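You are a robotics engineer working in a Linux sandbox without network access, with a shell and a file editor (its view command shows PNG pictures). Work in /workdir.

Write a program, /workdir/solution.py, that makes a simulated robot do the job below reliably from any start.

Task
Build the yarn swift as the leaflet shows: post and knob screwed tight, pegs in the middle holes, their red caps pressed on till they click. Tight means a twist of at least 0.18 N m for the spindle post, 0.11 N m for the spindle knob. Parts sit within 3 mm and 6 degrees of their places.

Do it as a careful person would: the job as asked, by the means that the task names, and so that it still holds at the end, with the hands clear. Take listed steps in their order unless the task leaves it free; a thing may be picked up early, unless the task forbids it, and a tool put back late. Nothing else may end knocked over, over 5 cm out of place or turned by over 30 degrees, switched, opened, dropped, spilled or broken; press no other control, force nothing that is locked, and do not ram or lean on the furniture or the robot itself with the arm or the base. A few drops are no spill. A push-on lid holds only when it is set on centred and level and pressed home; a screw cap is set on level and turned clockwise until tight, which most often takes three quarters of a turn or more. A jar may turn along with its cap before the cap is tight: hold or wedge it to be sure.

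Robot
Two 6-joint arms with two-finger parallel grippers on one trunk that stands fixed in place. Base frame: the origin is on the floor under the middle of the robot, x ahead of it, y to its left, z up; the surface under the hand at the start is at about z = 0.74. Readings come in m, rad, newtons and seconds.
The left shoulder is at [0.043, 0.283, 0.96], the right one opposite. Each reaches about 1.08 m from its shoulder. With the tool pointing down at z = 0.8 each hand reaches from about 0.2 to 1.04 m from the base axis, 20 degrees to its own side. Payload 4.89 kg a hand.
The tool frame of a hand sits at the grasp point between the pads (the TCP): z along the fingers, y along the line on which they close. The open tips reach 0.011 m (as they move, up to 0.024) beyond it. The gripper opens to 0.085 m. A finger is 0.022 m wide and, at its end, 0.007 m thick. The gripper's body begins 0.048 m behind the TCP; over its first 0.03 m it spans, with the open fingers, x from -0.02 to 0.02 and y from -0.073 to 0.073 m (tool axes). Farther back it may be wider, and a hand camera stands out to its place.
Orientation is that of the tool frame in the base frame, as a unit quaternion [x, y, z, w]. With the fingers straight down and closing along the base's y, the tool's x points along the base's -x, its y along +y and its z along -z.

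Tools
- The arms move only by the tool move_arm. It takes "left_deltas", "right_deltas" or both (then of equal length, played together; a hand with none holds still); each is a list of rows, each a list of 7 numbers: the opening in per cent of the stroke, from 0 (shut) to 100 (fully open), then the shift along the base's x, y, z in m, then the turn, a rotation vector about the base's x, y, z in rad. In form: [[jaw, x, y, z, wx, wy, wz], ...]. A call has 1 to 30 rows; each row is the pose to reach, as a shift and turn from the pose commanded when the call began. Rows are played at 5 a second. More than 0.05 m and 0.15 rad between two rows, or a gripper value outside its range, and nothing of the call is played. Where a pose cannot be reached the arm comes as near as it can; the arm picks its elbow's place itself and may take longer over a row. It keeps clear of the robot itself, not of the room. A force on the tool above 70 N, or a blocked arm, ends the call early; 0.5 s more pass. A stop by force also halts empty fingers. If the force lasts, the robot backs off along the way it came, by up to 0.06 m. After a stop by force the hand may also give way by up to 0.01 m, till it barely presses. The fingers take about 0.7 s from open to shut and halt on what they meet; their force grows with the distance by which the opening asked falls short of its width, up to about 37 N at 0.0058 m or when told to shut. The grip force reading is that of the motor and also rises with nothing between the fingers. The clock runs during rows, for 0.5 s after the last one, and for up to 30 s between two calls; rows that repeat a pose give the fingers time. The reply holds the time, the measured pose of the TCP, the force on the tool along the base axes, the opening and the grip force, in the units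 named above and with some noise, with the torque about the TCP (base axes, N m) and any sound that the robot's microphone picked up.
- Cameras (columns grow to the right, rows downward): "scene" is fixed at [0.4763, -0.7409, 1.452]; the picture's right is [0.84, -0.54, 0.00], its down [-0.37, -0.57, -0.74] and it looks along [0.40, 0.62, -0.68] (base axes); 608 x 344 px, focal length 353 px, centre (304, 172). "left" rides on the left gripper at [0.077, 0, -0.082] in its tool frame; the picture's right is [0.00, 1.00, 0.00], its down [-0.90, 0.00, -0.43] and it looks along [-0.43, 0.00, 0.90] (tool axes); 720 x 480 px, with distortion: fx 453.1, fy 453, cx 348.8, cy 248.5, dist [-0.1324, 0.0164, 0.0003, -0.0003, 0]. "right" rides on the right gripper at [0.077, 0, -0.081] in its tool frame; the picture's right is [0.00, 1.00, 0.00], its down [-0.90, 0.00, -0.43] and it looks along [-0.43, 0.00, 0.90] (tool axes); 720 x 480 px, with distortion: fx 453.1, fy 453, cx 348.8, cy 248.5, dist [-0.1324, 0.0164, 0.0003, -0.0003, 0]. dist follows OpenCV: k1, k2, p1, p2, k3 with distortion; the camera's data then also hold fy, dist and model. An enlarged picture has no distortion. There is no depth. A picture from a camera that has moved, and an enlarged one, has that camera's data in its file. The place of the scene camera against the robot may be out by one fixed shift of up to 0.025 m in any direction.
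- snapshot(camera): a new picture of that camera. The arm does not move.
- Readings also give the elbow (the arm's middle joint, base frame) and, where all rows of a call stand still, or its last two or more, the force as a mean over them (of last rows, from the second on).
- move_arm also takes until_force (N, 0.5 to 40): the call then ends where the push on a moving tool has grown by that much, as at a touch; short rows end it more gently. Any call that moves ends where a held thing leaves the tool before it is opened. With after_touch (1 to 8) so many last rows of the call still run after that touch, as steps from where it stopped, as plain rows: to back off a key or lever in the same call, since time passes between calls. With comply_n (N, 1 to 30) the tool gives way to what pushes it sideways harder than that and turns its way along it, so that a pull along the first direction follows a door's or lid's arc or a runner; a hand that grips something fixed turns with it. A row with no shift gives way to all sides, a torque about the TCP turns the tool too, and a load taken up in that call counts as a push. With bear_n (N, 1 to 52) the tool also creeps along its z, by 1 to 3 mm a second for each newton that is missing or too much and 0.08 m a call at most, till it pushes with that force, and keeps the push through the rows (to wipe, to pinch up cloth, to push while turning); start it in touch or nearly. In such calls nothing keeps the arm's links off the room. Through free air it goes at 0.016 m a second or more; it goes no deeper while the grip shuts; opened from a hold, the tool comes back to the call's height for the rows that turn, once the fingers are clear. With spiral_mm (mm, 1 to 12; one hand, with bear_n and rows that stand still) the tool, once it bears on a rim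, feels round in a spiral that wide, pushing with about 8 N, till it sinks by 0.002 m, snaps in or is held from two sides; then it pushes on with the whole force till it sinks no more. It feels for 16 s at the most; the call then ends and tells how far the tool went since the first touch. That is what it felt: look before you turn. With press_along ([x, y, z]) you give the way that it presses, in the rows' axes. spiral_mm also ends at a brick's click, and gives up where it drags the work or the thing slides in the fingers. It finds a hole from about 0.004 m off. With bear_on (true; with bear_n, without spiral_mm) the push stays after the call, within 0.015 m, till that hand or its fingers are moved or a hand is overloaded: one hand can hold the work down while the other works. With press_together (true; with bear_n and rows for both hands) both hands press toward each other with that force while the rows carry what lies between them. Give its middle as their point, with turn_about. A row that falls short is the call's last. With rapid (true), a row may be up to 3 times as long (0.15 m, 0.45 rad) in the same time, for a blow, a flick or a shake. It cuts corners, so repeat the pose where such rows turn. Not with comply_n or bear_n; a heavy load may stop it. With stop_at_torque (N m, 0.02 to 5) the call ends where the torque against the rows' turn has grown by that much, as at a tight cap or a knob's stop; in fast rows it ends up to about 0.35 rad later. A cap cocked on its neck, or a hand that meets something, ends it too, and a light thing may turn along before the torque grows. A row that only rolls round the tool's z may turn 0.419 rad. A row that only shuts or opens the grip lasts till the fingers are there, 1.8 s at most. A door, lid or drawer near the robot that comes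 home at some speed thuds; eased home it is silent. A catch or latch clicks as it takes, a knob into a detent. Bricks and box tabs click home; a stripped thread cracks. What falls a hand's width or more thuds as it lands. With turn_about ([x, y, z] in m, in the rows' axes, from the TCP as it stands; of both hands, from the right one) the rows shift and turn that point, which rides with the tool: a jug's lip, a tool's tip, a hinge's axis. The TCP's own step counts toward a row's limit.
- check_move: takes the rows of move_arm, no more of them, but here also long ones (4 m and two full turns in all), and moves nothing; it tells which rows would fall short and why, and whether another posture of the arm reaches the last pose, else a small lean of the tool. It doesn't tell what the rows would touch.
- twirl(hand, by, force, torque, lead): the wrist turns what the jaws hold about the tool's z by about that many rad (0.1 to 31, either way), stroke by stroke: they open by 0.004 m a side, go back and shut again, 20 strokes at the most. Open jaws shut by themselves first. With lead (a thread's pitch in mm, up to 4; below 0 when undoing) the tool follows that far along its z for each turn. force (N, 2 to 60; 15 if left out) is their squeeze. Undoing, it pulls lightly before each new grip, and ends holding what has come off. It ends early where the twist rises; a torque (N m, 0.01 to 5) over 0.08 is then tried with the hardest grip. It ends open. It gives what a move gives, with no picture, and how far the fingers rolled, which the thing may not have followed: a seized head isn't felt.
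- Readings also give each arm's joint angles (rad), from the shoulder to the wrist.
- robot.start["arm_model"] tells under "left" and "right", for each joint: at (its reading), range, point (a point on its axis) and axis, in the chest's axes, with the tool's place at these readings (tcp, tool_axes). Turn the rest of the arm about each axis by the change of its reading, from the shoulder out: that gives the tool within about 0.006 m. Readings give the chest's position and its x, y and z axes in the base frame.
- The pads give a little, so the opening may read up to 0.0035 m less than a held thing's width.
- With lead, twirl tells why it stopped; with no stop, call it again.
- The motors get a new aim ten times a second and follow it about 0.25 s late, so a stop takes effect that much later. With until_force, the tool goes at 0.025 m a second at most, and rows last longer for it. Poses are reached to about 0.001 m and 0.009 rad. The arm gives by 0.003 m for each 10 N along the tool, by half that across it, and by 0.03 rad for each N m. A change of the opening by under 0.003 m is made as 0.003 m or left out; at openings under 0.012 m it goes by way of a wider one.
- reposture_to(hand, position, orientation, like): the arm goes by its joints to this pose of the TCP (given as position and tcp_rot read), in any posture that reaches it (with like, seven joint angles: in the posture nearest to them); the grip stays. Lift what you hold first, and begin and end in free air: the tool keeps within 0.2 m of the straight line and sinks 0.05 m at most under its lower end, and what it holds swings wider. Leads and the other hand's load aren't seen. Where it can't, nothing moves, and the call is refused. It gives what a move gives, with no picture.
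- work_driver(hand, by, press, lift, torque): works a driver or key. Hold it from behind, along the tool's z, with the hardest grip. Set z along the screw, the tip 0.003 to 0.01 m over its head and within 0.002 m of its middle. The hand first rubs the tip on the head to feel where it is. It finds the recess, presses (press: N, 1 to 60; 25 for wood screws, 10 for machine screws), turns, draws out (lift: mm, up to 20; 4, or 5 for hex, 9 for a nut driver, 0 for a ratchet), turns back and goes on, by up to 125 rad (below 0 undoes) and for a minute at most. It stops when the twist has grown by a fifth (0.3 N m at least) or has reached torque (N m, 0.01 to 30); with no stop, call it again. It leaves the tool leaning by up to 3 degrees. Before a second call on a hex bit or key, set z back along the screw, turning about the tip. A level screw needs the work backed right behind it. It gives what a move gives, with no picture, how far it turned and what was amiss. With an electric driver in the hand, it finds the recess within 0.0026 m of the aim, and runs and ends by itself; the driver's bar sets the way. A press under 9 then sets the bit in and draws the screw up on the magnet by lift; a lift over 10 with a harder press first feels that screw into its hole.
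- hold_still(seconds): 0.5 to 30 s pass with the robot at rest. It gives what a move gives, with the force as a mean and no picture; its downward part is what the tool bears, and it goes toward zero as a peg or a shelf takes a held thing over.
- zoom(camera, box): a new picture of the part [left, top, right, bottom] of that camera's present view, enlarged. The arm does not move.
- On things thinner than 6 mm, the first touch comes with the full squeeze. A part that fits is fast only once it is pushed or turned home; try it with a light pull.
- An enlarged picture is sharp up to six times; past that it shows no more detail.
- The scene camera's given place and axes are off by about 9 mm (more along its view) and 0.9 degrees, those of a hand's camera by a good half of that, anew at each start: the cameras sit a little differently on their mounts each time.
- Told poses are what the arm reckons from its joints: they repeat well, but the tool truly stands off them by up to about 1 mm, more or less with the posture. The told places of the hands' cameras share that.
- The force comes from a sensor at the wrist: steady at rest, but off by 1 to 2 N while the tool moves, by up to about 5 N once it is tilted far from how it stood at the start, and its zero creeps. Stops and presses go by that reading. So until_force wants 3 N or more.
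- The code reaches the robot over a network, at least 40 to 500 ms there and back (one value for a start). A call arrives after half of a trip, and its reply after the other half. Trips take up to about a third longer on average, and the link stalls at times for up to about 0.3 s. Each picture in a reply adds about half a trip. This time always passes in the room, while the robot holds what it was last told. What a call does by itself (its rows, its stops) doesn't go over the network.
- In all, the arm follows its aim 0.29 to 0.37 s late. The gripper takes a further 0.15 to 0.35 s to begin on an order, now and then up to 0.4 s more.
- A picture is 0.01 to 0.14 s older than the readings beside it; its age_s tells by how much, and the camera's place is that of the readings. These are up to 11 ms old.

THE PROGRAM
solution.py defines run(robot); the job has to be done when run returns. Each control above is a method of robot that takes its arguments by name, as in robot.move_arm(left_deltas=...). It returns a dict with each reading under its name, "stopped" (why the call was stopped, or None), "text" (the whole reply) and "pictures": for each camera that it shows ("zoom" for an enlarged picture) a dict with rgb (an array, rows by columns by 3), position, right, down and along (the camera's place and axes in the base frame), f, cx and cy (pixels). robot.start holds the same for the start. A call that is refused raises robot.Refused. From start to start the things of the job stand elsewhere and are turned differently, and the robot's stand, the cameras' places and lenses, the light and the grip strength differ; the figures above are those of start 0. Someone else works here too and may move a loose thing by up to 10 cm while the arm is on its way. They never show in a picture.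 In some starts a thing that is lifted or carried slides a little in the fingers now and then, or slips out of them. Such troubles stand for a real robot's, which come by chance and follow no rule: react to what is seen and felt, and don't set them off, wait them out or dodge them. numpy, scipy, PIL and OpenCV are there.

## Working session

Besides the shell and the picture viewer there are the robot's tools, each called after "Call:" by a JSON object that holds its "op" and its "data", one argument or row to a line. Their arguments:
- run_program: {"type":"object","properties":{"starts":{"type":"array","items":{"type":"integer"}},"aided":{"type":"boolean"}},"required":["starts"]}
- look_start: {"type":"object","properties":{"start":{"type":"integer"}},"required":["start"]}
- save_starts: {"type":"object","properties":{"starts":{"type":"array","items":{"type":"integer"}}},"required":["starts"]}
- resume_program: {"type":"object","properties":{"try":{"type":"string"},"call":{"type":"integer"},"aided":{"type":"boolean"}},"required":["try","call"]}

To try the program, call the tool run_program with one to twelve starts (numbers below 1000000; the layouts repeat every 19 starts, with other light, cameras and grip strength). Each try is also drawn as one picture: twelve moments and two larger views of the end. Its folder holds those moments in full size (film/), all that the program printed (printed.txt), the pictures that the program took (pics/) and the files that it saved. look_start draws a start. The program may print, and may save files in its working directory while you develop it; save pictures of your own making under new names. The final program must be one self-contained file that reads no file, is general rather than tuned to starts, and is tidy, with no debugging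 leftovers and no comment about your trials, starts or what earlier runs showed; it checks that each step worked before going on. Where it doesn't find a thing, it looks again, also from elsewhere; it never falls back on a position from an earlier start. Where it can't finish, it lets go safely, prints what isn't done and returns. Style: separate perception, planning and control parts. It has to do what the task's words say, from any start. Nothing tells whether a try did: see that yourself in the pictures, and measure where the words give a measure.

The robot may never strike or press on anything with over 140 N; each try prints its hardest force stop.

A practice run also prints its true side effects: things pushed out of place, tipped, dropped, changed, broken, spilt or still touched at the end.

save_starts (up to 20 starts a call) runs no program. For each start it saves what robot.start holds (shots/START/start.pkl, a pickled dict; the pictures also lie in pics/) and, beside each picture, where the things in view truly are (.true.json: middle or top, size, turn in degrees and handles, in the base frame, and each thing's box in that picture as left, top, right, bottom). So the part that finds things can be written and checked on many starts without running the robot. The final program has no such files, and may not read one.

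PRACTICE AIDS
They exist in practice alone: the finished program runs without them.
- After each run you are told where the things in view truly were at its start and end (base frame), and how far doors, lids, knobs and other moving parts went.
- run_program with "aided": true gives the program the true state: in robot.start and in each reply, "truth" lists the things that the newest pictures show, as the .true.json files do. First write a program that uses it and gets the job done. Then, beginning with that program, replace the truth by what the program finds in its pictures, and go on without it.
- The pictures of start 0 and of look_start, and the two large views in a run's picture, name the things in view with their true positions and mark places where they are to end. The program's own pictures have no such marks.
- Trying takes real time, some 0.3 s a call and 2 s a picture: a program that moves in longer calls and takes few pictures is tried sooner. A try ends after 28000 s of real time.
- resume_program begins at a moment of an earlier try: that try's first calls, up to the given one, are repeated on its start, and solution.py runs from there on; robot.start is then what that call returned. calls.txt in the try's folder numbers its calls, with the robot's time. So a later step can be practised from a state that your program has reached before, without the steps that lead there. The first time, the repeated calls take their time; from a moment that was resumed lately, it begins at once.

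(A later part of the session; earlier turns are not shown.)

```bash
cd /workdir && cat src/e_job.py
```

```text
# ======================================================================================
# The job
# ======================================================================================

# Rounds of places to look at the table from: x, distance to the arm's own side, z, and the tool's tilt.
SURVEY_ROUNDS = (((0.62, 0.50, 1.17, 0.0), (0.78, 0.50, 1.17, 0.1), (0.78, 0.14, 1.17, 0.1), (0.62, 0.14, 1.17, 0.0)),
                 ((0.50, 0.32, 1.10, 0.3), (0.70, 0.66, 1.12, 0.2), (0.88, 0.60, 1.12, 0.4), (0.88, 0.32, 1.15, 0.4),
                  (0.70, 0.00, 1.12, 0.4)))
# Looks at the washers: the tool's lean, tilt and roll, its distance, and how far it stands aside.
CALIBRATION_LOOKS = ((0, 0, 0, 0.24, 0.10), (0, 0, 0, 0.24, -0.10), (0.35, 0, 0, 0.15, 0), (0, 0, 1.5, 0.14, 0),
                     (0, 0, 0, 0.14, 0), (0, 0, -1.5, 0.14, 0), (-0.35, 0, 0, 0.15, 0), (0, 0.25, 0, 0.18, 0))
# The heights over its place to which a part is lowered, and below which it has found its way in.
LOWERING = {"post": (-3 * MM, 7.5 * MM), "knob": (-3 * MM, 7.5 * MM), "washer": (-3 * MM, 3 * MM),
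            "peg": (0.7 * MM, 4 * MM), "cap": (1.5 * MM, 4 * MM)}
MOST_TROUBLES = 14


class Workshop:
    """The hands at the table: how they get about and how they look at things."""

    def __init__(self, robot):
        self.hands = {side: Hand(robot, side) for side in ("left", "right")}
        self.scene = Scene()
        self.planner = Planner(self.scene, [hand.arm for hand in self.hands.values()])

    def travel(self, hand, tool, opening=None, parking=True):
        """Take a hand through free air to a pose, with the other one out of the way."""
        goal = hand.arm.posture(tool, 0.05)
        if goal is None:
            raise Trouble(f"a pose is out of the {hand.side} arm's reach")
        other = next(other for other in self.hands.values() if other is not hand)
        if parking:
            self.park(other)
        room = self.planner.room(more=arm_as_solids(other.arm, other.posture, other.width))
        opening = opening or hand.opening
        carried = hand.carried() if hand.load else np.vstack([hand.carried(), hand_spheres(round(opening, 3))])
        stops = room.route(hand.arm, hand.posture, goal, carried)
        if stops is None:
            raise Trouble(f"there is no free way for the {hand.side} arm")
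        hand.opening = opening
        hand.follow(stops)

    def park(self, hand):
        rest = pose((0.50, 0.52 * hand.arm.sign, 1.10), TOOL_DOWN)
        if np.linalg.norm(hand.tool[:3, 3] - rest[:3, 3]) > 0.02:
            self.travel(hand, rest, parking=False)

    def wide_views(self, hand, stops):
        views = []
        for x, y, z, tilt in stops:
            self.travel(hand, pose((x, y * hand.arm.sign, z), tool_rotation(0, tilt)))
            if hand.opening < JAW_STROKE - MM:
                hand.set_jaws(JAW_STROKE)
            views.append(hand.snapshot())
        return views

    def calibrate(self, hand, washers):
        """Look at the washers from several sides to learn how the hand's camera sits; give their poses."""
        views = []
        for farther, enough in ((0.0, 0.65), (0.03, 0.4)):
            middle = (washers[0][:3, 3] + washers[1][:3, 3]) / 2
            for lean, tilt, roll, distance, aside in CALIBRATION_LOOKS:
                twist = turn((1, 0, 0), lean) @ turn(UP, roll)
                tool = viewpoint(hand.arm, middle, distance + farther, aside, tilt, twist)
                if tool is not None:
                    self.travel(hand, tool)
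                    views.append(hand.close_up(middle, 0.062))
            mount, found, support = calibrate(views, washers, hand.mount)
            note(hand.side, mount * 1000, [w[:3, 3] * 1000 for w in found], support)
            if support > enough:
                hand.mount = mount
                return found
        raise Trouble(f"the {hand.side} camera could not be calibrated")

    def first_look(self):
        """Find the washers, calibrate the cameras on them, and then find everything else."""
        views, washers = {side: [] for side in self.hands}, []
        for stops in SURVEY_ROUNDS:
            for side, hand in self.hands.items():
                views[side] += self.wide_views(hand, stops)
            every = views["left"] + views["right"]
            if not washers and len(found := find_washers(every)) == 2:
                self.scene.leaflet, washers = find_leaflet(every), found
                for side in ("right", "left"):
                    washers = self.calibrate(self.hands[side], washers)
                    for view in views[side]:
                        view.mount_on(self.hands[side].mount)
            if washers:
                find_fixtures(self.scene, every, washers)
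                find_lost(self.scene, every)
                if not self.scene.in_state("lost"):
                    return
        raise Trouble("not found: " + ", ".join(part.kind for part in self.scene.in_state("lost")))

    def survey(self):
        """Look over the whole table again, and from further places where something is missing."""
        views = []
        for stops in SURVEY_ROUNDS:
            for hand in self.hands.values():
                views += self.wide_views(hand, stops)
                hand.sounds = ""
            update_scene(self.scene, views)
            note("survey lost", [p.kind for p in self.scene.in_state("lost")])
            if not self.scene.in_state("lost"):
                return

    def look_at_swift(self, hand):
        self.travel(hand, viewpoint(hand.arm, self.scene.base[:3, 3], 0.33))
        if not refit_swift(self.scene, [hand.snapshot()]):
            raise Trouble("the swift is not where it was")

    def check_load(self, hand):
        frame = locate_load(hand.views_of(hand.load), hand.load, hand.tool, hand.pads)
        if frame is None:
            raise Trouble(f"the {hand.load.kind} does not sit right between the fingers")
        hand.hold_at(frame)


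class Builder(Workshop):
    """Carries out the planner's moves until the swift stands."""

    # Taking and leaving parts

    def approach(self, hand, move):
        """Go over a part and look where it is exactly; give the tool's pose for the grasp."""
        part, grasp = move.part, move.grasp
        note("PICK", part.kind, "seat" if move.seat else "by", hand.side, grasp.cost, move.cost, part.frame[:3, 3], hand.arm.posture(grasp.at(part.frame)))
        self.travel(hand, hover_over(hand.arm, grasp.at(part.frame), HOVER), grasp.opening)
        frame = locate_part(self.scene, hand.views_of(part), part)
        if frame is None:
            raise Trouble(f"the {part.kind} is not where it was")
        part.frame = frame
        hand.slide(hover_over(hand.arm, grasp.at(frame), 0.05))
        return grasp.at(frame)

    def straddle(self, hand, move):
        """Come down with a finger on either side of a part."""
        tool = self.approach(hand, move)
        stopped = hand.slide(tool, 5 * MM, until_force=6)
        note(" down", stopped, (hand.tool - tool)[:3, 3] * 1000)
        if stopped and hand.tool[2, 3] > tool[2, 3] + 2 * MM:
            raise Trouble(f"something is in the way to the {move.part.kind}")

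    def grip(self, hand, move):
        self.straddle(hand, move)
        if not hand.grip(move.grasp.width):
            hand.set_jaws(move.grasp.opening)
            raise Trouble(f"the {move.part.kind} could not be gripped")
        note(" closed", hand.width * 1000, hand.force)

    def leave(self, hand, frame):
        hand.let_go(frame)
        hand.rise()
        hand.refine_aim()

    def push_along(self, hand, move, force):
        """Follow a move's way with the fingers about its bar; give where that ends, or None if it is blocked."""
        error = move.part.frame @ inverse(move.drag[0])
        tools = drag_tools(move.grasp, [error @ frame for frame in move.drag])
        stopped = hand.play(tools[1:] + tools[-1:], until_force=force)
        note(" dragged", stopped, hand.force)
        return None if stopped else error @ move.goal

    def drag(self, hand, move):
        """Pull a bar over the table."""
        self.grip(hand, move)
        frame = self.push_along(hand, move, 15)
        hand.set_jaws(move.grasp.width + RELEASE_PLAY)
        move.part.settle(frame)
        if frame is None:
            raise Trouble(f"the {move.part.kind} met something")
        hand.rise()

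    def turn_arms(self, hand, move):
        """Nudge the swift's arms round without gripping them, so that they do not rock."""
        self.straddle(hand, move)
        frame = self.push_along(hand, move, 6)
        if frame is None:
            raise Trouble("the swift's arms met something")
        self.scene.move_swift(self.scene.base, frame @ inverse(move.seat.place))
        hand.rise(step=6 * MM)
        self.look_at_swift(hand)

    def set_down(self, hand, goal, sure=True):
        """Put the load on the table or into its rack; when not sure, leave it wherever it touches."""
        kind = hand.load.kind
        self.travel(hand, hover_over(hand.arm, goal @ hand.grasp.tool, 0.045))
        if sure:
            self.check_load(hand)
        short = hand.lower(goal, 0.035, -3 * MM)
        if kind == "peg" and short > 3 * MM:
            short = hand.feel_for_hole(goal)
        if short > 4 * MM and sure:
            raise Trouble(f"something is in the way of the {kind}")
        self.leave(hand, shifted(goal, (hand.load.frame - goal)[:3, 3] * (1, 1, 0)))

    # Putting parts into the swift

    def bring(self, hand, seat, twin):
        """Take the load over its seat and look at both; give the pose that it has to take."""
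        scene, room = self.scene, self.planner.room()
        over = shifted(scene.place_of(seat) @ twin @ hand.grasp.tool, UP * (seat.entry + 0.02))
        asides = [(0, 0.06, 0), (0, -0.06, 0)] if seat.kind in BARS else [(-0.03, 0, 0), (-0.015, 0, 0)]
        looks = [shifted(over, over[:3, :3] @ aside * (1, 1, 0)) for aside in asides]
        self.travel(hand, next((look for look in looks if room.gap_along(hand.arm, [look, over], hand.carried()) > 5 * MM), over))
        self.check_load(hand)
        refit_swift(scene, [hand.snapshot()], hand.load.solids())
        view = hand.close_up(mouth_of(scene, seat), 0.035 if seat.kind == "upper base" else 0.02)
        place = locate_seat(scene, view, seat, hand.load.solids())
        if place is None:
            raise Trouble(f"the seat of the {seat.kind} is not where it was")
        tool = place @ twin @ hand.grasp.tool
        askew = seat.kind in TWISTS and (flat_distance(tool, place) > 2.5 * MM or tool[2, 2] > -0.999)
        if askew or room.gap_along(hand.arm, [shifted(tool, UP * 6 * MM)], hand_spheres(round(hand.width, 3))) < 0:
            raise Trouble(f"the {seat.kind} has to be gripped anew")
        hand.slide(shifted(tool, UP * (seat.entry + 0.02)))
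        return place @ twin

    def insert(self, hand, move):
        """Lower the load into its seat, looking again where it misses; give the pose that it has there."""
        seat = move.seat
        twin = pose(rotation=(inverse(self.scene.place_of(seat)) @ move.goal)[:3, :3])
        end, found = LOWERING.get(seat.kind, (-3 * MM, 3 * MM))
        for _ in range(3):
            goal = self.bring(hand, seat, twin)
            note(" idle", idle := hand.robot.hold_still(seconds=1)[hand.side + "_mean force"])
            short = hand.lower(goal, seat.entry + 5 * MM, end)
            note(" REST", seat.kind, short * 1000, np.subtract(hand.robot.hold_still(seconds=1)[hand.side + "_mean force"], idle))
            for _ in range(0 if seat.kind in ("peg", "cap") else 2):
                short = hand.feel_for_hole(goal) if short > found else short
            if seat.kind not in ("peg", "cap") and short < seat.entry:
                shift = (hand.load.frame - goal)[:3, 3] * (1, 1, 0)
                self.scene.move_swift(shifted(self.scene.base, shift), shifted(self.scene.rotor, shift))
            if short < found:
                return goal
            hand.rise(seat.entry + 0.02 - short, 3 * MM)
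        raise Trouble(f"the {seat.kind} does not go into its seat")

    def screw_on(self, hand, seat):
        """Screw down the gripped part that sits on its thread."""
        try:
            hand.screw(seat.entry - 3 * MM, TWISTS[seat.kind])
        finally:
            hand.set_jaws(hand.grasp.width + RELEASE_PLAY)
        seat.fast = True
        hand.rise()
        self.look_at_swift(hand)

    def press_on(self, hand, move):
        """Press a cap home from above with the shut fingers."""
        tool = self.approach(hand, move)
        on_top = pose(to_world(move.part.frame, (0, 0, CAP_HEIGHT)) - tool[:3, 2] * finger_reach(0.0), tool[:3, :3])
        hand.set_jaws(0.0)
        hand.slide(shifted(on_top, UP * 0.012))
        hand.slide(shifted(on_top, -UP * 0.013), 2 * MM, until_force=4)
        move.seat.fast = hand.press_till_snap(45)
        hand.slide(shifted(on_top, UP * 8 * MM), 1.5 * MM)
        hand.rise(0.03)
        if not move.seat.fast:
            raise Trouble("a cap does not click")

    def fit(self, hand, move):
        """Build the load into the swift and look that it sits there."""
        part, seat = move.part, move.seat
        if seat.kind == "lower base":
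            self.set_down(hand, move.goal)
            self.scene.move_swift(part.frame, part.frame)
            goal = part.frame
        else:
            goal = self.insert(hand, move)
        if seat.kind in TWISTS:
            hand.load = None
            self.scene.fill(seat, part)
            self.screw_on(hand, seat)
            return
        if hand.load is not None:
            self.leave(hand, goal)
        self.scene.fill(seat, part)
        frame = locate_part(self.scene, hand.views_of(part), part)
        if frame is None or flat_distance(frame, part.frame) > 5 * MM:
            raise Trouble(f"the {part.kind} is not seen in its seat")

    # The course of the job

    def carry_out(self, move):
        hand, built = self.hands[move.arm.side], move.part.state == "built"
        hand.sounds = ""
        if move.drag:
            (self.turn_arms if built else self.drag)(hand, move)
        elif built and move.part.kind == "cap":
            self.press_on(hand, move)
        elif built:
            self.grip(hand, move)
            hand.grasp = move.grasp
            self.screw_on(hand, move.seat)
        else:
            self.grip(hand, move)
            hand.take_on(move.part, move.grasp)
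            hand.rise()
            self.check_load(hand)
            if move.seat is None:
                self.set_down(hand, move.goal)
            else:
                self.fit(hand, move)
        if "thud" in hand.sounds:
            raise Trouble("something fell")

    def empty_hands(self):
        """Draw the hands up out of the work and put back what they hold."""
        for hand in self.hands.values():
            hand.back_off()
            if hand.load is not None:
                move = self.planner.put_back(hand.arm, hand.load, hand.grasp)
                self.set_down(hand, hand.load.origin if move is None else move.goal, sure=False)

    def build(self):
        """Work through the leaflet; after any trouble, and once at the end, look at everything anew."""
        unsure, checked, troubles = False, False, 0
        for _ in range(120):
            tried = []
            try:
                if unsure:
                    self.empty_hands()
                    self.survey()
                    unsure, checked = False, True
                elif move := self.planner.next_move():
                    checked, tried = False, [move.grasp.at(move.part.frame)]
                    self.carry_out(move)
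                elif checked:
                    return
                else:
                    unsure = True
            except Trouble as trouble:
                print("Looking again:", trouble)
                note("TROUBLE", trouble)
                self.planner.failed += tried
                unsure, troubles = True, troubles + 1
                if troubles > MOST_TROUBLES:
                    break
            save_state(self)
        raise Trouble("the job does not get on")

    def stand_clear(self):
        self.empty_hands()
        for hand in self.hands.values():
            self.park(hand)


def run(robot):
    builder = Builder(robot)
    try:
        builder.first_look()
        builder.scene.move_swift(*[builder.planner.choose_site()] * 2)
        builder.build()
        print("The swift is built.")
    except Trouble as trouble:
        missing = [seat.kind for seat in builder.scene.seats if not seat.fast]
        print(f"Stopped, as {trouble}. Not in place: {', '.join(missing)}.")
    try:
        builder.stand_clear()
    except Trouble as trouble:
        print(f"The hands could not be parked, as {trouble}.")
```

```bash
cd /workdir && sed -n 1,330p src/b_perception.py
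```

```text
# ======================================================================================
# Perception
# ======================================================================================

OFF_TABLE, TABLE, RED, BRASS, DARK_WOOD, LIGHT_WOOD, WHITE, GREY, OTHER = range(9)


class View:
    """One picture with its camera; mount corrects the camera's told place and axes."""

    def __init__(self, picture, mount=np.zeros(6), fingers=()):
        self.rgb = picture["rgb"]
        self.fingers = list(fingers)
        self.focal = np.array([picture["f"], picture.get("fy", picture["f"])])
        self.centre = np.array([picture["cx"], picture["cy"]])
        self.size = np.array(self.rgb.shape[1::-1])
        self.lens = np.zeros(5) if picture.get("dist") is None else np.array(picture["dist"])
        left, _, right = np.linalg.svd(np.column_stack([picture[k] for k in ("right", "down", "along")]))
        self.told = pose(picture["position"], left @ right)
        self.mount_on(mount)
        self._tensors, self._materials = {}, None

    def mount_on(self, mount):
        self.frame = self.told @ pose(mount[:3], Rotation.from_rotvec(mount[3:6]).as_matrix())
        self.eye = self.frame[:3, 3]

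    def project(self, points):
        local = to_local(self.frame, points)
        depth = np.maximum(local[..., 2], 0.01)
        x, y = np.clip(local[..., 0] / depth, -1.4, 1.4), np.clip(local[..., 1] / depth, -1.4, 1.4)
        k1, k2, p1, p2, k3 = self.lens
        r2 = x * x + y * y
        gain = 1 + r2 * (k1 + r2 * (k2 + r2 * k3))
        bent = np.stack([x * gain + 2 * p1 * x * y + p2 * (r2 + 2 * x * x),
                         y * gain + 2 * p2 * x * y + p1 * (r2 + 2 * y * y)], -1)
        return bent * self.focal + self.centre

    def pixels_per_metre(self, points):
        return self.focal[0] / np.maximum(to_local(self.frame, points)[..., 2], 0.01)

    def sees(self, points, solids=(), margin=-0.4 * MM, finger_margin=2 * MM):
        pixels = self.project(points)
        seen = ((pixels > 4) & (pixels < self.size - 5)).all(-1) & (to_local(self.frame, points)[..., 2] > 0.03)
        for solid, grown in [(s, finger_margin) for s in self.fingers] + [(s, margin) for s in solids]:
            seen[seen] = ~solid.hides(self.eye, points[seen], grown)
        return seen

    def colours(self, blur):
        """Redness, blueness and brightness, as logarithms: light and shade only shift them."""
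        logs = np.log(cv2.GaussianBlur(self.rgb.astype(np.float32), (0, 0), blur) + 8)
        return np.dstack([logs[..., 0] - logs[..., 1], logs[..., 2] - logs[..., 1], logs[..., 1]])

    def edge_strength(self, pixels, normals, blur=1.0):
        """How fast the colour changes along the normals, scaled to the height of a step."""
        blur = max(1.0, round(float(blur) * 2) / 2)
        if blur not in self._tensors:
            colours = self.colours(blur) * np.float32([2.0, 1.3, 0.6])
            dx, dy = (cv2.Sobel(colours, cv2.CV_32F, i, 1 - i) * (blur + 1) / 4 for i in (1, 0))
            self._tensors[blur] = np.dstack([(dx * dx).sum(2), (dx * dy).sum(2), (dy * dy).sum(2)])
        pixels = pixels.astype(np.float32)
        tensor = cv2.remap(self._tensors[blur], pixels[..., 0], pixels[..., 1], cv2.INTER_LINEAR)
        nx, ny = normals[:, :1], normals[:, 1:]
        across = tensor[..., 0] * nx * nx + 2 * tensor[..., 1] * nx * ny + tensor[..., 2] * ny * ny
        along = tensor[..., 0] + tensor[..., 2] - across
        return np.sqrt(np.maximum(across - along, 0))

    def materials(self):
        """Label each pixel by its colour against the table's; only the table top is labelled."""
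        if self._materials is None:
            colours = self.colours(0.8)
            green = (colours[..., 0] + colours[..., 1] < -0.22) & (colours[..., 1] < -0.05) & (colours[..., 0] < 0)
            labels = np.full(green.shape, OFF_TABLE, np.uint8)
            if green.mean() > 0.03:
                labels[:] = OTHER
                red, blue, light = np.moveaxis(colours - np.median(colours[green], 0), -1, 0)
                labels[(red > 0.11) & (light > -0.15)] = LIGHT_WOOD
                labels[(red > 0.1) & (red < 0.28) & (blue > 0.05) & (light <= -0.15)] = GREY
                labels[(red > 0.05) & (red < 0.26) & (blue > 0.13) & (light > 0.05)] = WHITE
                labels[(red > 0.33) & (red + blue > 0.2) & (light < 0.08)] = DARK_WOOD
                labels[(red > 0.25) & (blue < -0.45)] = BRASS
                labels[red > 0.68] = RED
                labels[(np.abs(red) < 0.1) & (np.abs(blue) < 0.12)] = TABLE
                labels[~convex_cover(labels == TABLE, 3000)] = OFF_TABLE
            self._materials = labels
        return self._materials


def convex_cover(mask, least_area):
    """The convex hull of all large patches of a mask."""
    opened = cv2.morphologyEx(mask.astype(np.uint8), cv2.MORPH_OPEN, np.ones((5, 5), np.uint8))
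    contours, _ = cv2.findContours(opened, cv2.RETR_EXTERNAL, cv2.CHAIN_APPROX_SIMPLE)
    large = [contour for contour in contours if cv2.contourArea(contour) > least_area]
    cover = np.zeros(mask.shape, np.uint8)
    if large:
        cv2.fillConvexPoly(cover, cv2.convexHull(np.concatenate(large)), 1)
    return cover > 0


# --------------------------------------------------------------------------------------
# Fitting a shape's edges to pictures
# --------------------------------------------------------------------------------------

def circle_samples(x, z, radius, spacing):
    angles = np.linspace(0, 2 * np.pi, int(np.clip(2 * np.pi * radius / spacing, 20, 64)), endpoint=False)
    outward = np.column_stack([np.cos(angles), np.sin(angles), np.zeros_like(angles)])
    return outward * radius + (x, 0, z), np.cross(UP, outward), outward


def line_samples(start, end, spacing):
    length = np.linalg.norm(end - start)
    count = int(np.ceil(length / spacing))
    shares = (np.arange(count) + 0.5) / count
    return start + shares[:, None] * (end - start), np.tile((end - start) / length, (count, 1))


def profile_samples(profile, eye, spacing):
    """The contour of a turned surface as it is seen from the eye."""
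    closed = np.vstack([[0, profile[0, 1]], profile, [0, profile[-1, 1]]])
    steps = np.diff(closed, axis=0)
    normals = np.column_stack([steps[:, 1], -steps[:, 0]])
    samples = []
    for i, (radius, z) in enumerate(profile):
        points, tangents, outward = circle_samples(0, z, radius, spacing)
        facing = [((eye - points) * (outward * n[0] + UP * n[1])).sum(1) > 0 for n in normals[i:i + 2]]
        samples.append((points[facing[0] != facing[1]], tangents[facing[0] != facing[1]]))
    for (r0, z0), (r1, z1), (out, up) in zip(profile, profile[1:], normals[1:]):
        cosine = (out * r0 + up * (z0 - eye[2])) / (out * np.hypot(*eye[:2]) + 1e-12)
        if abs(cosine) < 1 and z1 - z0 > 1.5 * MM:
            for side in (-1, 1):
                outward = heading(np.arctan2(eye[1], eye[0]) + side * np.arccos(cosine))
                samples.append(line_samples(outward * r0 + UP * z0, outward * r1 + UP * z1, spacing))
    return samples


def visible_edges(view, members, frame, obstacles):
    """Points on the visible edges of shapes that sit at fixed offsets from a frame.

    Gives the points in that frame, their pixels and the edges' normals in the picture.
    """
    own, points, tangents, owners = [], [], [], []
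    for shape, offset in members:
        eye = to_local(frame @ offset, view.eye)
        spacing = max(1.2 * MM, 2.5 * np.linalg.norm(eye) / view.focal[0])
        samples = [(-1, line_samples(start, end, 3 * spacing)) for start, end in shape.lines]
        samples += [(-1, circle_samples(*rim, spacing)) for rim in shape.rims]
        for i, profile in enumerate(shape.profiles):
            samples += [(len(own) + i, sample) for sample in profile_samples(profile, eye, spacing)]
        for owner, sample in samples:
            points.append(to_world(offset, sample[0]))
            tangents.append(sample[1] @ offset[:3, :3].T)
            owners.append(np.full(len(sample[0]), owner))
        own += [solid.placed(frame @ offset) for solid in shape.solids]
    points, tangents, owners = np.concatenate(points), np.concatenate(tangents), np.concatenate(owners)
    seen = view.sees(to_world(frame, points), obstacles)
    for i, solid in enumerate(own):
        seen &= (owners == i) | ~solid.hides(view.eye, to_world(frame, points), -0.3 * MM)
    points, tangents = points[seen], tangents[seen]
    pixels = view.project(to_world(frame, points))
    along = view.project(to_world(frame, points + tangents * MM)) - pixels
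    normals = along[:, ::-1] * (1, -1) / (np.linalg.norm(along, axis=1, keepdims=True) + 1e-9)
    return points, pixels, normals


EDGE_FLOOR = 0.07


def match_edges(view, pixels, normals, reach):
    """The offset in pixels of the best edge along each normal, and whether there is one."""
    steps = np.linspace(-1, 1, int(np.clip(4 * reach.max(), 9, 61)))
    offsets = reach[:, None] * steps
    strength = view.edge_strength(pixels[:, None] + normals[:, None] * offsets[..., None], normals,
                                  np.median(reach) / 8)
    peaks = (strength[:, 1:-1] >= strength[:, :-2]) & (strength[:, 1:-1] >= strength[:, 2:])
    merit = peaks * np.minimum(strength[:, 1:-1], 0.6) * np.exp(-0.7 * steps[1:-1] ** 2)
    rows, best = np.arange(len(pixels)), merit.argmax(1) + 1
    before, at, after = (strength[rows, best + k] for k in (-1, 0, 1))
    fraction = 0.5 * (before - after) / np.minimum(before - 2 * at + after, -1e-9)
    found = (merit.max(1) > 0) & (at > EDGE_FLOOR)
    return reach * (steps[best] + np.clip(fraction, -1, 1) * (steps[1] - steps[0])), found


@dataclass
class Fit:
    frame: np.ndarray
    support: float      # share of the visible edges that the pictures confirm
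    count: int


def search_shift(views, members, frame, obstacles, directions, reach, grid=25):
    """Shift a frame within a plane to where the pictures show its edges best; also give the score."""
    steps = np.linspace(-reach, reach, grid)
    shifts = np.array(list(itertools.product(steps, steps))) @ directions
    total, count = np.zeros(len(shifts)), 1
    for view in views:
        points, _, normals = visible_edges(view, members, frame, obstacles)
        if len(points):
            thin = slice(None, None, len(points) // 250 + 1)
            world = to_world(frame, points[thin])
            blur = np.median(view.pixels_per_metre(world)) * (steps[1] - steps[0]) * 0.6
            strength = view.edge_strength(view.project(world[:, None] + shifts), normals[thin], blur)
            total, count = total + np.minimum(strength, 0.35).sum(0), count + len(world)
    return shifted(frame, shifts[total.argmax()]), total.max() / count


def fit_shape(views, members, frame, spread, obstacles=(), axes=np.eye(3), search=0.0, reach=3 * MM):
    """Fit the pose of shapes to the edges in pictures.

    spread tells how unsure the pose is: three shifts and three turns, along the given axes.
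    """
    spread, prior = np.array(spread, float), frame
    free = spread > 0
    if search:
        plane = axes.T[np.argsort(-spread[:3], kind="stable")[:2]]
        frame, _ = search_shift(views, members, frame, obstacles, plane, search)
    basis = np.kron(np.eye(2), axes)[:, free]
    support, count = 0.0, 0
    for reach in (reach, reach * 0.7, reach * 0.5, 1.0 * MM, 0.7 * MM, 0.7 * MM):
        rows, errors, sizes, count = [], [], [], 0
        for view in views:
            points, pixels, normals = visible_edges(view, members, frame, obstacles)
            if len(points) < 3:
                continue
            world = to_world(frame, points)
            scale = view.pixels_per_metre(world)
            offsets, found = match_edges(view, pixels, normals, np.maximum(reach * scale, 2.0))
            slope = np.column_stack([((view.project(world + step) - pixels) * normals).sum(1) / 1e-4
                                     for step in np.eye(3) * 1e-4])
            rows.append(np.hstack([slope, np.cross(world - frame[:3, 3], slope)])[found] @ basis)
            errors.append(offsets[found])
            sizes.append(np.maximum(0.25 * reach * scale, 0.5)[found])
            count += len(points)
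        if sum(map(len, errors)) < 8:
            return Fit(frame, 0.0, count)
        rows, errors, sizes = np.concatenate(rows), np.concatenate(errors), np.concatenate(sizes)
        moved = change_between(prior, frame) @ basis
        stiffness = np.diag(spread[free] ** -2.0)
        step = np.zeros(free.sum())
        for _ in range(5):
            weights = min(1, 20 / len(errors)) / (sizes ** 2 + (errors - rows @ step) ** 2)
            weighted = rows.T * weights
            step = np.linalg.solve(weighted @ rows + stiffness, weighted @ errors - stiffness @ moved)
        frame = changed(frame, basis @ step)
        support = float((np.abs(errors - rows @ step) < 2.2 * sizes).sum() / count)
    return Fit(frame, support, count)


def fit_likeliest(views, members, guesses, directions, reach, spread, obstacles=(), axes=np.eye(3)):
    """Shift each guess to where it fits the pictures best, refine the likeliest and give the best fit."""
    scored = [search_shift(views, members, guess, obstacles, directions, reach) for guess in guesses]
    likeliest = sorted(scored, key=lambda pair: -pair[1])[:4]
    return max((fit_shape(views, members, frame, spread, obstacles, axes, reach=reach / 3) for frame, _ in likeliest),
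               key=lambda fit: fit.support)


def alone(kind):
    return [(SHAPES[kind], np.eye(4))]


ON_TABLE = (5 * MM, 5 * MM, 0, 0, 0, 0.1)
LEVEL = np.eye(3)[:2]


# --------------------------------------------------------------------------------------
# Searching the table
# --------------------------------------------------------------------------------------

class TopView:
    """The materials on a level plane over the table, pooled from several views."""
    CELL = 2.5 * MM

    def __init__(self, views, obstacles=(), z=TABLE_Z + 0.016, xs=(0.45, 1.35), ys=(-0.85, 0.9)):
        grid = np.meshgrid(np.arange(*xs, self.CELL), np.arange(*ys, self.CELL), [z], indexing="ij")
        self.points = np.stack(grid, -1)[:, :, 0]
        votes = np.zeros(self.points.shape[:2] + (OTHER + 1,), np.float32)
        for view in views:
            seen = view.sees(self.points, obstacles, 3 * MM, 6 * MM)
            pixels = np.rint(view.project(self.points[seen])).astype(int)
            rays = self.points[seen] - view.eye
            steepness = (rays[:, 2] / np.linalg.norm(rays, axis=1)) ** 4
            votes[(*np.nonzero(seen), view.materials()[pixels[:, 1], pixels[:, 0]])] += steepness
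        self.seen = votes.sum(2) > 0
        self.shares = votes / np.maximum(votes.sum(2, keepdims=True), 1e-6)

    def erase(self, solids, margin):
        """Take known things out of the further search."""
        for solid in solids:
            level = self.points.copy()
            level[..., 2] = solid.frame[2, 3]
            self.shares[solid.distance(level) < margin] = 0

    def best_place(self, materials, length, width, ring=8 * MM):
        """Where a patch of this size fills best and its surround least: score, x, y and yaw.

        Without a width the patch is a disc as wide as length.
        """
        filled = self.shares[..., list(materials)].sum(2)
        count = int(np.hypot(length, width or 0) / 2 / self.CELL + ring / self.CELL) + 2
        x, y = np.mgrid[-count:count + 1, -count:count + 1] * self.CELL
        best = (-1.0, 0.0, 0.0, 0.0)
        for yaw in np.arange(0, np.pi, width / length / 2) if width else [0.0]:
            along, across = x * np.cos(yaw) + y * np.sin(yaw), y * np.cos(yaw) - x * np.sin(yaw)
            out = np.maximum(abs(along) - length / 2, abs(across) - width / 2) if width else np.hypot(x, y) - length / 2
            inside, around = out < 0, (out > 3 * MM) & (out < 3 * MM + ring)
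            kernel = inside / inside.sum() - around / around.sum()
            score = cv2.filter2D(filled, -1, kernel.astype(np.float32), borderType=cv2.BORDER_CONSTANT)
            cell = np.unravel_index(score.argmax(), score.shape)
            best = max(best, (float(score[cell]), *self.points[cell][:2], yaw))
        return best


def find_table_edge(views):
    """The x of the table's front edge."""
    top = TopView(views, z=TABLE_Z, ys=(-0.4, 0.4))
    return float(top.points[np.argmax(top.shares[..., TABLE].mean(1) > 0.4), 0, 0])


def find_leaflet(views):
    """The leaflet as a slab that leans back from its lower edge, or None."""
    top = TopView(views, z=TABLE_Z, xs=(0.8, 1.3), ys=(-0.65, 0.65))
    covered = (top.seen & (top.shares[..., TABLE] < 0.5)).astype(np.uint8)
    broad = cv2.morphologyEx(covered, cv2.MORPH_OPEN, cv2.getStructuringElement(cv2.MORPH_ELLIPSE, (31, 31)))
    paper = convex_cover(covered & cv2.dilate(broad, np.ones((9, 9), np.uint8)), 2000)
    if not paper.any():
        return None
    contour = cv2.findContours(paper.astype(np.uint8), cv2.RETR_EXTERNAL, cv2.CHAIN_APPROX_NONE)[0][0]
    corners = cv2.approxPolyDP(contour, 4, True)[:, 0]
    corners = top.points[corners[:, 1], corners[:, 0]]
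    sides = [(a, b) for a, b in zip(corners, np.roll(corners, 1, 0)) if abs(a[1] - b[1]) > max(abs(a[0] - b[0]), 0.15)]
```

```bash
cd /workdir && sed -n 330,640p src/b_perception.py
```

```text
    sides = [(a, b) for a, b in zip(corners, np.roll(corners, 1, 0)) if abs(a[1] - b[1]) > max(abs(a[0] - b[0]), 0.15)]
    if not sides:
        return None
    a, b = min(sides, key=lambda side: side[0][0] + side[1][0])
    half = np.linalg.norm(b - a) / 2 + 0.015
    yaw = wrap(np.arctan2(b[1] - a[1], b[0] - a[0]) - np.pi / 2, np.pi)
    return box((0, -half, -0.15), (0.2, half, 0.32)).placed(pose((a + b) / 2, turn(UP, yaw) @ turn((0, 1, 0), 0.4)))


def find_washers(views):
    """Rough poses of the two washers on their holder."""
    top = TopView(views)
    frames = []
    for _ in range(2):
        score, x, y, _ = top.best_place([BRASS], 0.028, None)
        if score > 0.2:
            frames.append(upright(x, y, TABLE_Z + HOLDER_SEAT))
            top.erase([cylinder(0.03, 0, 0.01).placed(frames[-1])], 0)
    return frames


def notch_evidence(views, kind, frame, obstacles):
    """How strongly edges run across the top of a bar where an open notch would have them."""
    _, width, height, notch = BARS[kind]
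    marks = Shape([], [(np.array([x, -width / 3, height]), np.array([x, width / 3, height]))
                       for x in (-notch / 2, notch / 2)])
    strengths = [0.0]
    for view in views:
        points, pixels, normals = visible_edges(view, [(marks, np.eye(4))], frame, obstacles)
        if len(points) >= 4:
            across = pixels[:, None] + normals[:, None] * np.arange(-2, 2.1, 0.5)[:, None]
            strengths.append(view.edge_strength(across, normals).max(1).mean())
    return max(strengths)


def find_bars(top, views, kinds, material, obstacles):
    """Find those of a pair of bars that are named in kinds: a dict of their poses."""
    if not kinds:
        return {}
    frames = []
    for _ in kinds:
        score, x, y, yaw = top.best_place(material, *BARS[kinds[0]][:2])
        if score > 0.35:
            frames.append(fit_shape(views, alone(kinds[0]), upright(x, y, yaw=yaw), ON_TABLE, obstacles, reach=8 * MM).frame)
            top.erase(Part(kinds[0], frames[-1]).solids(), 7 * MM)
    frames.sort(key=lambda frame: -notch_evidence(views, kinds[0], frame, obstacles))
    if len(frames) < len(kinds):
        return {}
    return {kind: fit_shape(views, alone(kind), frame, ON_TABLE, obstacles).frame for kind, frame in zip(kinds, frames)}


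def find_rack(views, obstacles):
    """The pose of the peg rack, or None."""
    top = TopView(views, obstacles)
    score, x, y, yaw = top.best_place([GREY], *RACK_SIZE[:2])
    if score < 0.15:
        return None
    members = alone("rack") + [(SHAPES["peg"], seat) for seat in rack_seats(np.eye(4))]
    return fit_shape(views, members, upright(x, y, yaw=yaw), (0.02, 0.01, 0, 0, 0, 0.1), obstacles, search=0.025, reach=5 * MM).frame


PALE = [LIGHT_WOOD, WHITE, GREY, OTHER]
SMALL_PARTS = {"cap": ([RED], 0.024, None), "washer": ([BRASS], 0.028, None), "knob": ([DARK_WOOD], 0.031, None),
               "spacer": ([WHITE], 0.036, None), "peg": (PALE, 0.085, 0.016), "post": (PALE, 0.036, None)}


def resting_poses(kind, x, y, yaw):
    """The ways in which a small part can rest at a place; yaw is the direction of a long one."""
    if kind == "peg":
        return [lying(kind, x, y, yaw + turned + off) for turned in (0, np.pi) for off in (-0.08, 0, 0.08)]
    poses = [upright(x, y)]
    if kind == "knob":
        poses.append(pose((x, y, TABLE_Z + 0.024), turn((1, 0, 0), np.pi)))
    if kind in ("post", "knob"):
        poses += [lying(kind, x, y, angle) for angle in np.arange(0, 2 * np.pi, np.pi / 18)]
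    return poses


def find_small(top, views, kind, obstacles):
    """The pose of one more small part of this kind on the table, or None."""
    materials, length, width = SMALL_PARTS[kind]
    for _ in range(3):
        score, x, y, yaw = top.best_place(materials, length, width)
        if score < 0.2:
            break
        guesses = resting_poses(kind, x, y, yaw)
        fit = fit_likeliest(views, alone(kind), guesses[:1], LEVEL, 0.012, ON_TABLE, obstacles)
        if len(guesses) > 1 and fit.support < 0.7:
            fit = fit_likeliest(views, alone(kind), guesses, LEVEL, 0.012, ON_TABLE, obstacles)
        note(" small", kind, score, fit.frame[:3, 3], fit.frame[2, 2], fit.support)
        if fit.support > (0.5 if kind == "peg" else 0.4):
            top.erase(Part(kind, fit.frame).solids(), 7 * MM)
            return fit.frame
        top.erase([cylinder(0.015, 0, 0.01).placed(upright(x, y))], 6 * MM)
    return None


# --------------------------------------------------------------------------------------
# Keeping the scene up to date
# --------------------------------------------------------------------------------------

def find_fixtures(scene, views, washers):
    """Enter the table, the leaflet, the washers on their holder and the pegs in their rack."""
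    scene.table_edge, scene.leaflet = find_table_edge(views), find_leaflet(views)
    for part, frame in zip(scene.all_of("washer"), washers):
        part.settle(frame)
    scene.one("holder").settle(upright(*(washers[0] + washers[1])[:2, 3] / 2), "fixed")
    rack = scene.one("rack")
    rack.settle(find_rack(views, scene.solids()), "fixed")
    for part, frame in zip(scene.all_of("peg"), [] if rack.frame is None else rack_seats(rack.frame)):
        part.settle(frame)


def shows(scene, views, kind, frame, without):
    """Fit a part near a pose; give the pose found, or None where the pictures speak against it."""
    fit = fit_shape(views, alone(kind), frame, ON_TABLE, scene.solids(without))
    note("  check", kind, (fit.frame - frame)[:3, 3] * 1000, fit.support, fit.count)
    if fit.count < 20:
        return frame
    return fit.frame if fit.support > 0.4 else None


def find_lost(scene, views):
    """Look for lost parts where they were last, then all over the table."""
    for part in scene.in_state("lost"):
        if part.origin is not None and not scene.occupied(part.origin):
            fit = fit_shape(views, alone(part.kind), part.origin, ON_TABLE, scene.solids())
            part.settle(fit.frame if fit.support > 0.6 else None)
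    if not scene.in_state("lost"):
        return
    known = scene.solids()
    top = TopView(views, known)
    top.erase([scene.leaflet] if scene.leaflet else [], 0.015)
    for kinds, materials in ((list(BARS)[:2], [DARK_WOOD]), (list(BARS)[2:], [LIGHT_WOOD, WHITE])):
        lost = [kind for kind in kinds if scene.one(kind).state == "lost"]
        for kind, frame in find_bars(top, views, lost, materials, known).items():
            scene.one(kind).settle(frame)
    for kind in SMALL_PARTS:
        for part in scene.all_of(kind):
            if part.state == "lost":
                part.settle(find_small(top, views, kind, known))


def members_of(seats):
    return [(SHAPES[seat.kind], seat.place) for seat in seats]


def fit_cross(views, seats, frame, spread, obstacles):
    """Fit the swift's foot or its arms near a pose; where that fits poorly, try all other turns too."""
    fit = fit_shape(views, members_of(seats), frame, spread, obstacles, reach=4 * MM)
    if fit.support > 0.7 or fit.count < 100:
        return fit
    period = np.pi if len(seats) == 1 else np.pi / 2
    guesses = [frame @ upright(0, 0, 0, yaw) for yaw in np.arange(-period / 2, period / 2, 0.04)]
    scores = [search_shift(views, members_of(seats[:2]), guess, obstacles, LEVEL, 4 * MM, 5)[1] for guess in guesses]
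    turned = fit_shape(views, members_of(seats), guesses[np.argmax(scores)], spread, obstacles, reach=6 * MM)
    return turned if turned.support > fit.support + 0.03 else fit


def refit_swift(scene, views, load=()):
    """Follow turns and small shifts of the swift's foot and arms; tell whether the pictures agree with it."""
    agrees = True
    for turns in (False, True):
        seats = scene.built(turns)
        if not seats:
            scene.move_swift(scene.base, scene.base)
            continue
        frame = scene.rotor if turns else scene.base
        others = scene.solids([seat.part for seat in seats]) + list(load)
        fit = fit_cross(views, seats, frame, (MM, MM, 0, 0, 0, 0.1) if turns else ON_TABLE, others)
        note("swift", turns, (fit.frame - frame)[:3, 3] * 1000, wrap(yaw_of(fit.frame) - yaw_of(frame)), fit.support, fit.count)
        if fit.support < 0.4 or fit.count < 100:
            agrees &= fit.count < 100
        elif turns:
            scene.move_swift(scene.base, fit.frame)
        else:
            scene.move_swift(fit.frame, shifted(scene.rotor, (fit.frame - frame)[:3, 3]))
    return agrees


def find_swift(scene, views):
    """Find the swift again after it was shoved."""
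    seats = scene.built(False)
    if len(seats) == 1:
        scene.vacate(seats[0])
        return
    others = scene.solids(scene.in_state("built"))
    _, x, y, yaw = TopView(views, others).best_place([DARK_WOOD], BASE_LENGTH, BASE_WIDTH)
    guesses = [scene.base, upright(x, y, yaw=yaw_of(scene.base) + wrap(yaw - yaw_of(scene.base), np.pi / 2))]
    base = fit_likeliest(views, members_of(seats[:2]), guesses, LEVEL, 0.015, ON_TABLE, others).frame
    scene.move_swift(base, base @ inverse(scene.base) @ scene.rotor)
    refit_swift(scene, views)


def update_scene(scene, views):
    """Bring the scene up to date from wide pictures of the whole table."""
    if scene.built(False) and not refit_swift(scene, views):
        find_swift(scene, views)
    on_axis = [seat for seat in scene.seats if seat.part is not None and seat.kind not in ("peg", "cap")]
    on_arms = [seat for seat in scene.seats if seat.part is not None and seat.kind in ("peg", "cap")]
    for seat in on_arms or on_axis[-1:]:
        if shows(scene, views, seat.kind, seat.part.frame, [seat.part]) is None:
            scene.vacate(seat)
    for part in scene.in_state("loose"):
        frame = shows(scene, views, part.kind, part.frame, [part])
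        if frame is None or flat_distance(frame, part.frame) > 2 * MM:
            part.settle(frame)
    find_lost(scene, views)


def locate_part(scene, views, part):
    """The pose of a part from close by, or None where it is not there."""
    others = scene.solids([part])
    fit = fit_shape(views, alone(part.kind), part.frame, ON_TABLE, others, search=6 * MM, reach=2 * MM)
    note("inspect", part.kind, (fit.frame - part.frame)[:3, 3] * 1000, fit.support, fit.count)
    return fit.frame if fit.support > 0.45 else None


def locate_load(views, part, tool, pads):
    """The pose of a held part, which may have slid down or swung between the pads; None where it is not seen.

    One picture tells little of a small part's distance, so that is left alone while the part sits firm.
    """
    axes, long = tool[:3, :3], part.kind in BARS or part.kind in ("peg", "post")
    spread = (2 * MM, MM, 0, 0, 0.005 * long, 0.01)
    firm = fit_shape(views, alone(part.kind), part.frame, spread, axes=axes, reach=2 * MM)
    note("in hand", part.kind, change_between(part.frame, firm.frame) @ np.kron(np.eye(2), axes) * 1000, firm.support, firm.count)
    aside = abs(to_local(tool, firm.frame[:3, 3])[0] - to_local(tool, part.frame[:3, 3])[0])
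    if firm.support > (0.9 if long else 0.7) and aside < 1.3 * MM:
        return firm.frame
    swings = np.arange(-0.6, 0.61, 0.05) if part.kind in BARS else np.arange(-0.2, 0.21, 0.1) * (part.kind != "cap")
    guesses = [pose(pads, turn(axes[:, 1], swing)) @ shifted(part.frame, -pads - 5 * MM * UP) for swing in swings]
    directions = np.array([UP, axes[:, 0] * (0.3 if long else 0.05)])
    spread = ((2 if long else 0.4) * MM, MM, 5 * MM, 0, 0.1 * (part.kind != "cap"), 0.01)
    slid = fit_likeliest(views, alone(part.kind), guesses, directions, 0.01, spread, axes=axes)
    note("   slid?", change_between(part.frame, slid.frame) @ np.kron(np.eye(2), axes) * 1000, slid.support, slid.count)
    risen = to_world(slid.frame, to_local(part.frame, pads))[2] - pads[2] > 1.5 * MM
    best = slid if slid.support > firm.support + (0.25 if risen else 0.08 if long else -0.03) else firm
    note("   SLID" if best is slid else "   firm")
    return best.frame if best.support > 0.5 else None


def mouth_of(scene, seat):
    """The point at which a part first meets the swift."""
    return scene.place_of(seat)[:3, 3] + UP * (0 if seat.kind == "peg" else seat.entry - 5 * MM)


def locate_seat(scene, view, seat, load):
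    """The pose that a part has to take, from a close picture of what it goes onto; None where that is not there."""
    place, spread = scene.place_of(seat), (2 * MM, 2 * MM, 0, 0, 0, 0)
    if seat.kind in ("upper base", "post"):
        target = scene.one("lower base")
    elif seat.kind == "peg":
        arms = [scene.one("lower arm"), scene.one("upper arm")]
        target = min(arms, key=lambda arm: abs(to_local(arm.frame, place[:3, 3])[1]))
        spread = (2 * MM, 2 * MM, MM, 0, 0, 0.01)
    elif seat.kind == "cap":
        target = min(scene.all_of("peg"), key=lambda peg: flat_distance(peg.frame, place))
        spread = (3 * MM, 3 * MM, MM, 0.02, 0.02, 0)
    else:
        target = scene.one("post")
    members = [(STUD if seat.kind == "post" else SHAPES[target.kind], inverse(place) @ target.frame)]
    fit = fit_shape([view], members, place, spread, scene.solids([target]) + load, search=3 * MM, reach=1.5 * MM)
    note("seat", seat.kind, (fit.frame - place)[:3, 3] * 1000, fit.support, fit.count)
    return pose(fit.frame[:3, 3], place[:3, :3]) if fit.support > 0.4 else None


# --------------------------------------------------------------------------------------
# Calibrating a hand's camera
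# --------------------------------------------------------------------------------------

def calibrate(views, washers, mount):
    """Find how a camera truly sits on its hand, from several views of the two washers.

    Gives the mount, the washers' poses and the share of their edges that agree with both.
    """
    values = np.concatenate([mount, *[frame[:3, 3] for frame in washers]])
    expected = np.concatenate([np.zeros(6), values[6:]])
    spread = np.array([6 * MM] * 3 + [0.01] * 3 + [0.02, 0.02, 0.001] * 2)
    support = 0.0
    for search, tolerance in ((28 * MM, 0.5 * MM), (8 * MM, 0.3 * MM), (3 * MM, 0.2 * MM), (MM, 0.1 * MM)):
        matches, count = [], 1
        pair = [(SHAPES["washer"], pose(position)) for position in values[6:].reshape(2, 3)]
        for view, i in itertools.product(views, (0, 1)):
            view.mount_on(values)
            frame = search_shift([view], pair, np.eye(4), (), LEVEL, search)[0] @ pair[i][1]
            fit = fit_shape([view], alone("washer"), frame, (0.02, 0.02, 0.01, 0, 0, 0), search=search / 5)
            points, pixels, normals = visible_edges(view, alone("washer"), fit.frame, ())
            count += len(points)
            if fit.support > 0.4 and len(points) > 30:
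                scale = view.pixels_per_metre(to_world(fit.frame, points))
                offsets, found = match_edges(view, pixels, normals, np.maximum(0.7 * MM * scale, 2.0))
                edges = pixels + normals * offsets[:, None]
                matches.append((view, i, points[found], edges[found], normals[found], scale[found]))

        def errors(values):
            rows = []
            for view, i, points, edges, normals, scale in matches:
                view.mount_on(values)
                pixels = view.project(points + values[6 + 3 * i:9 + 3 * i])
                rows.append(((edges - pixels) * normals).sum(1) / scale / tolerance)
            return np.concatenate(rows + [(values - expected) / spread])

        values = least_squares(errors, values, loss="soft_l1", x_scale=spread).x
        support = float((np.abs(errors(values)[:-12]) * tolerance < 0.5 * MM).sum() / count)
    return values[:6], [pose(values[6:9]), pose(values[9:12])], support
```

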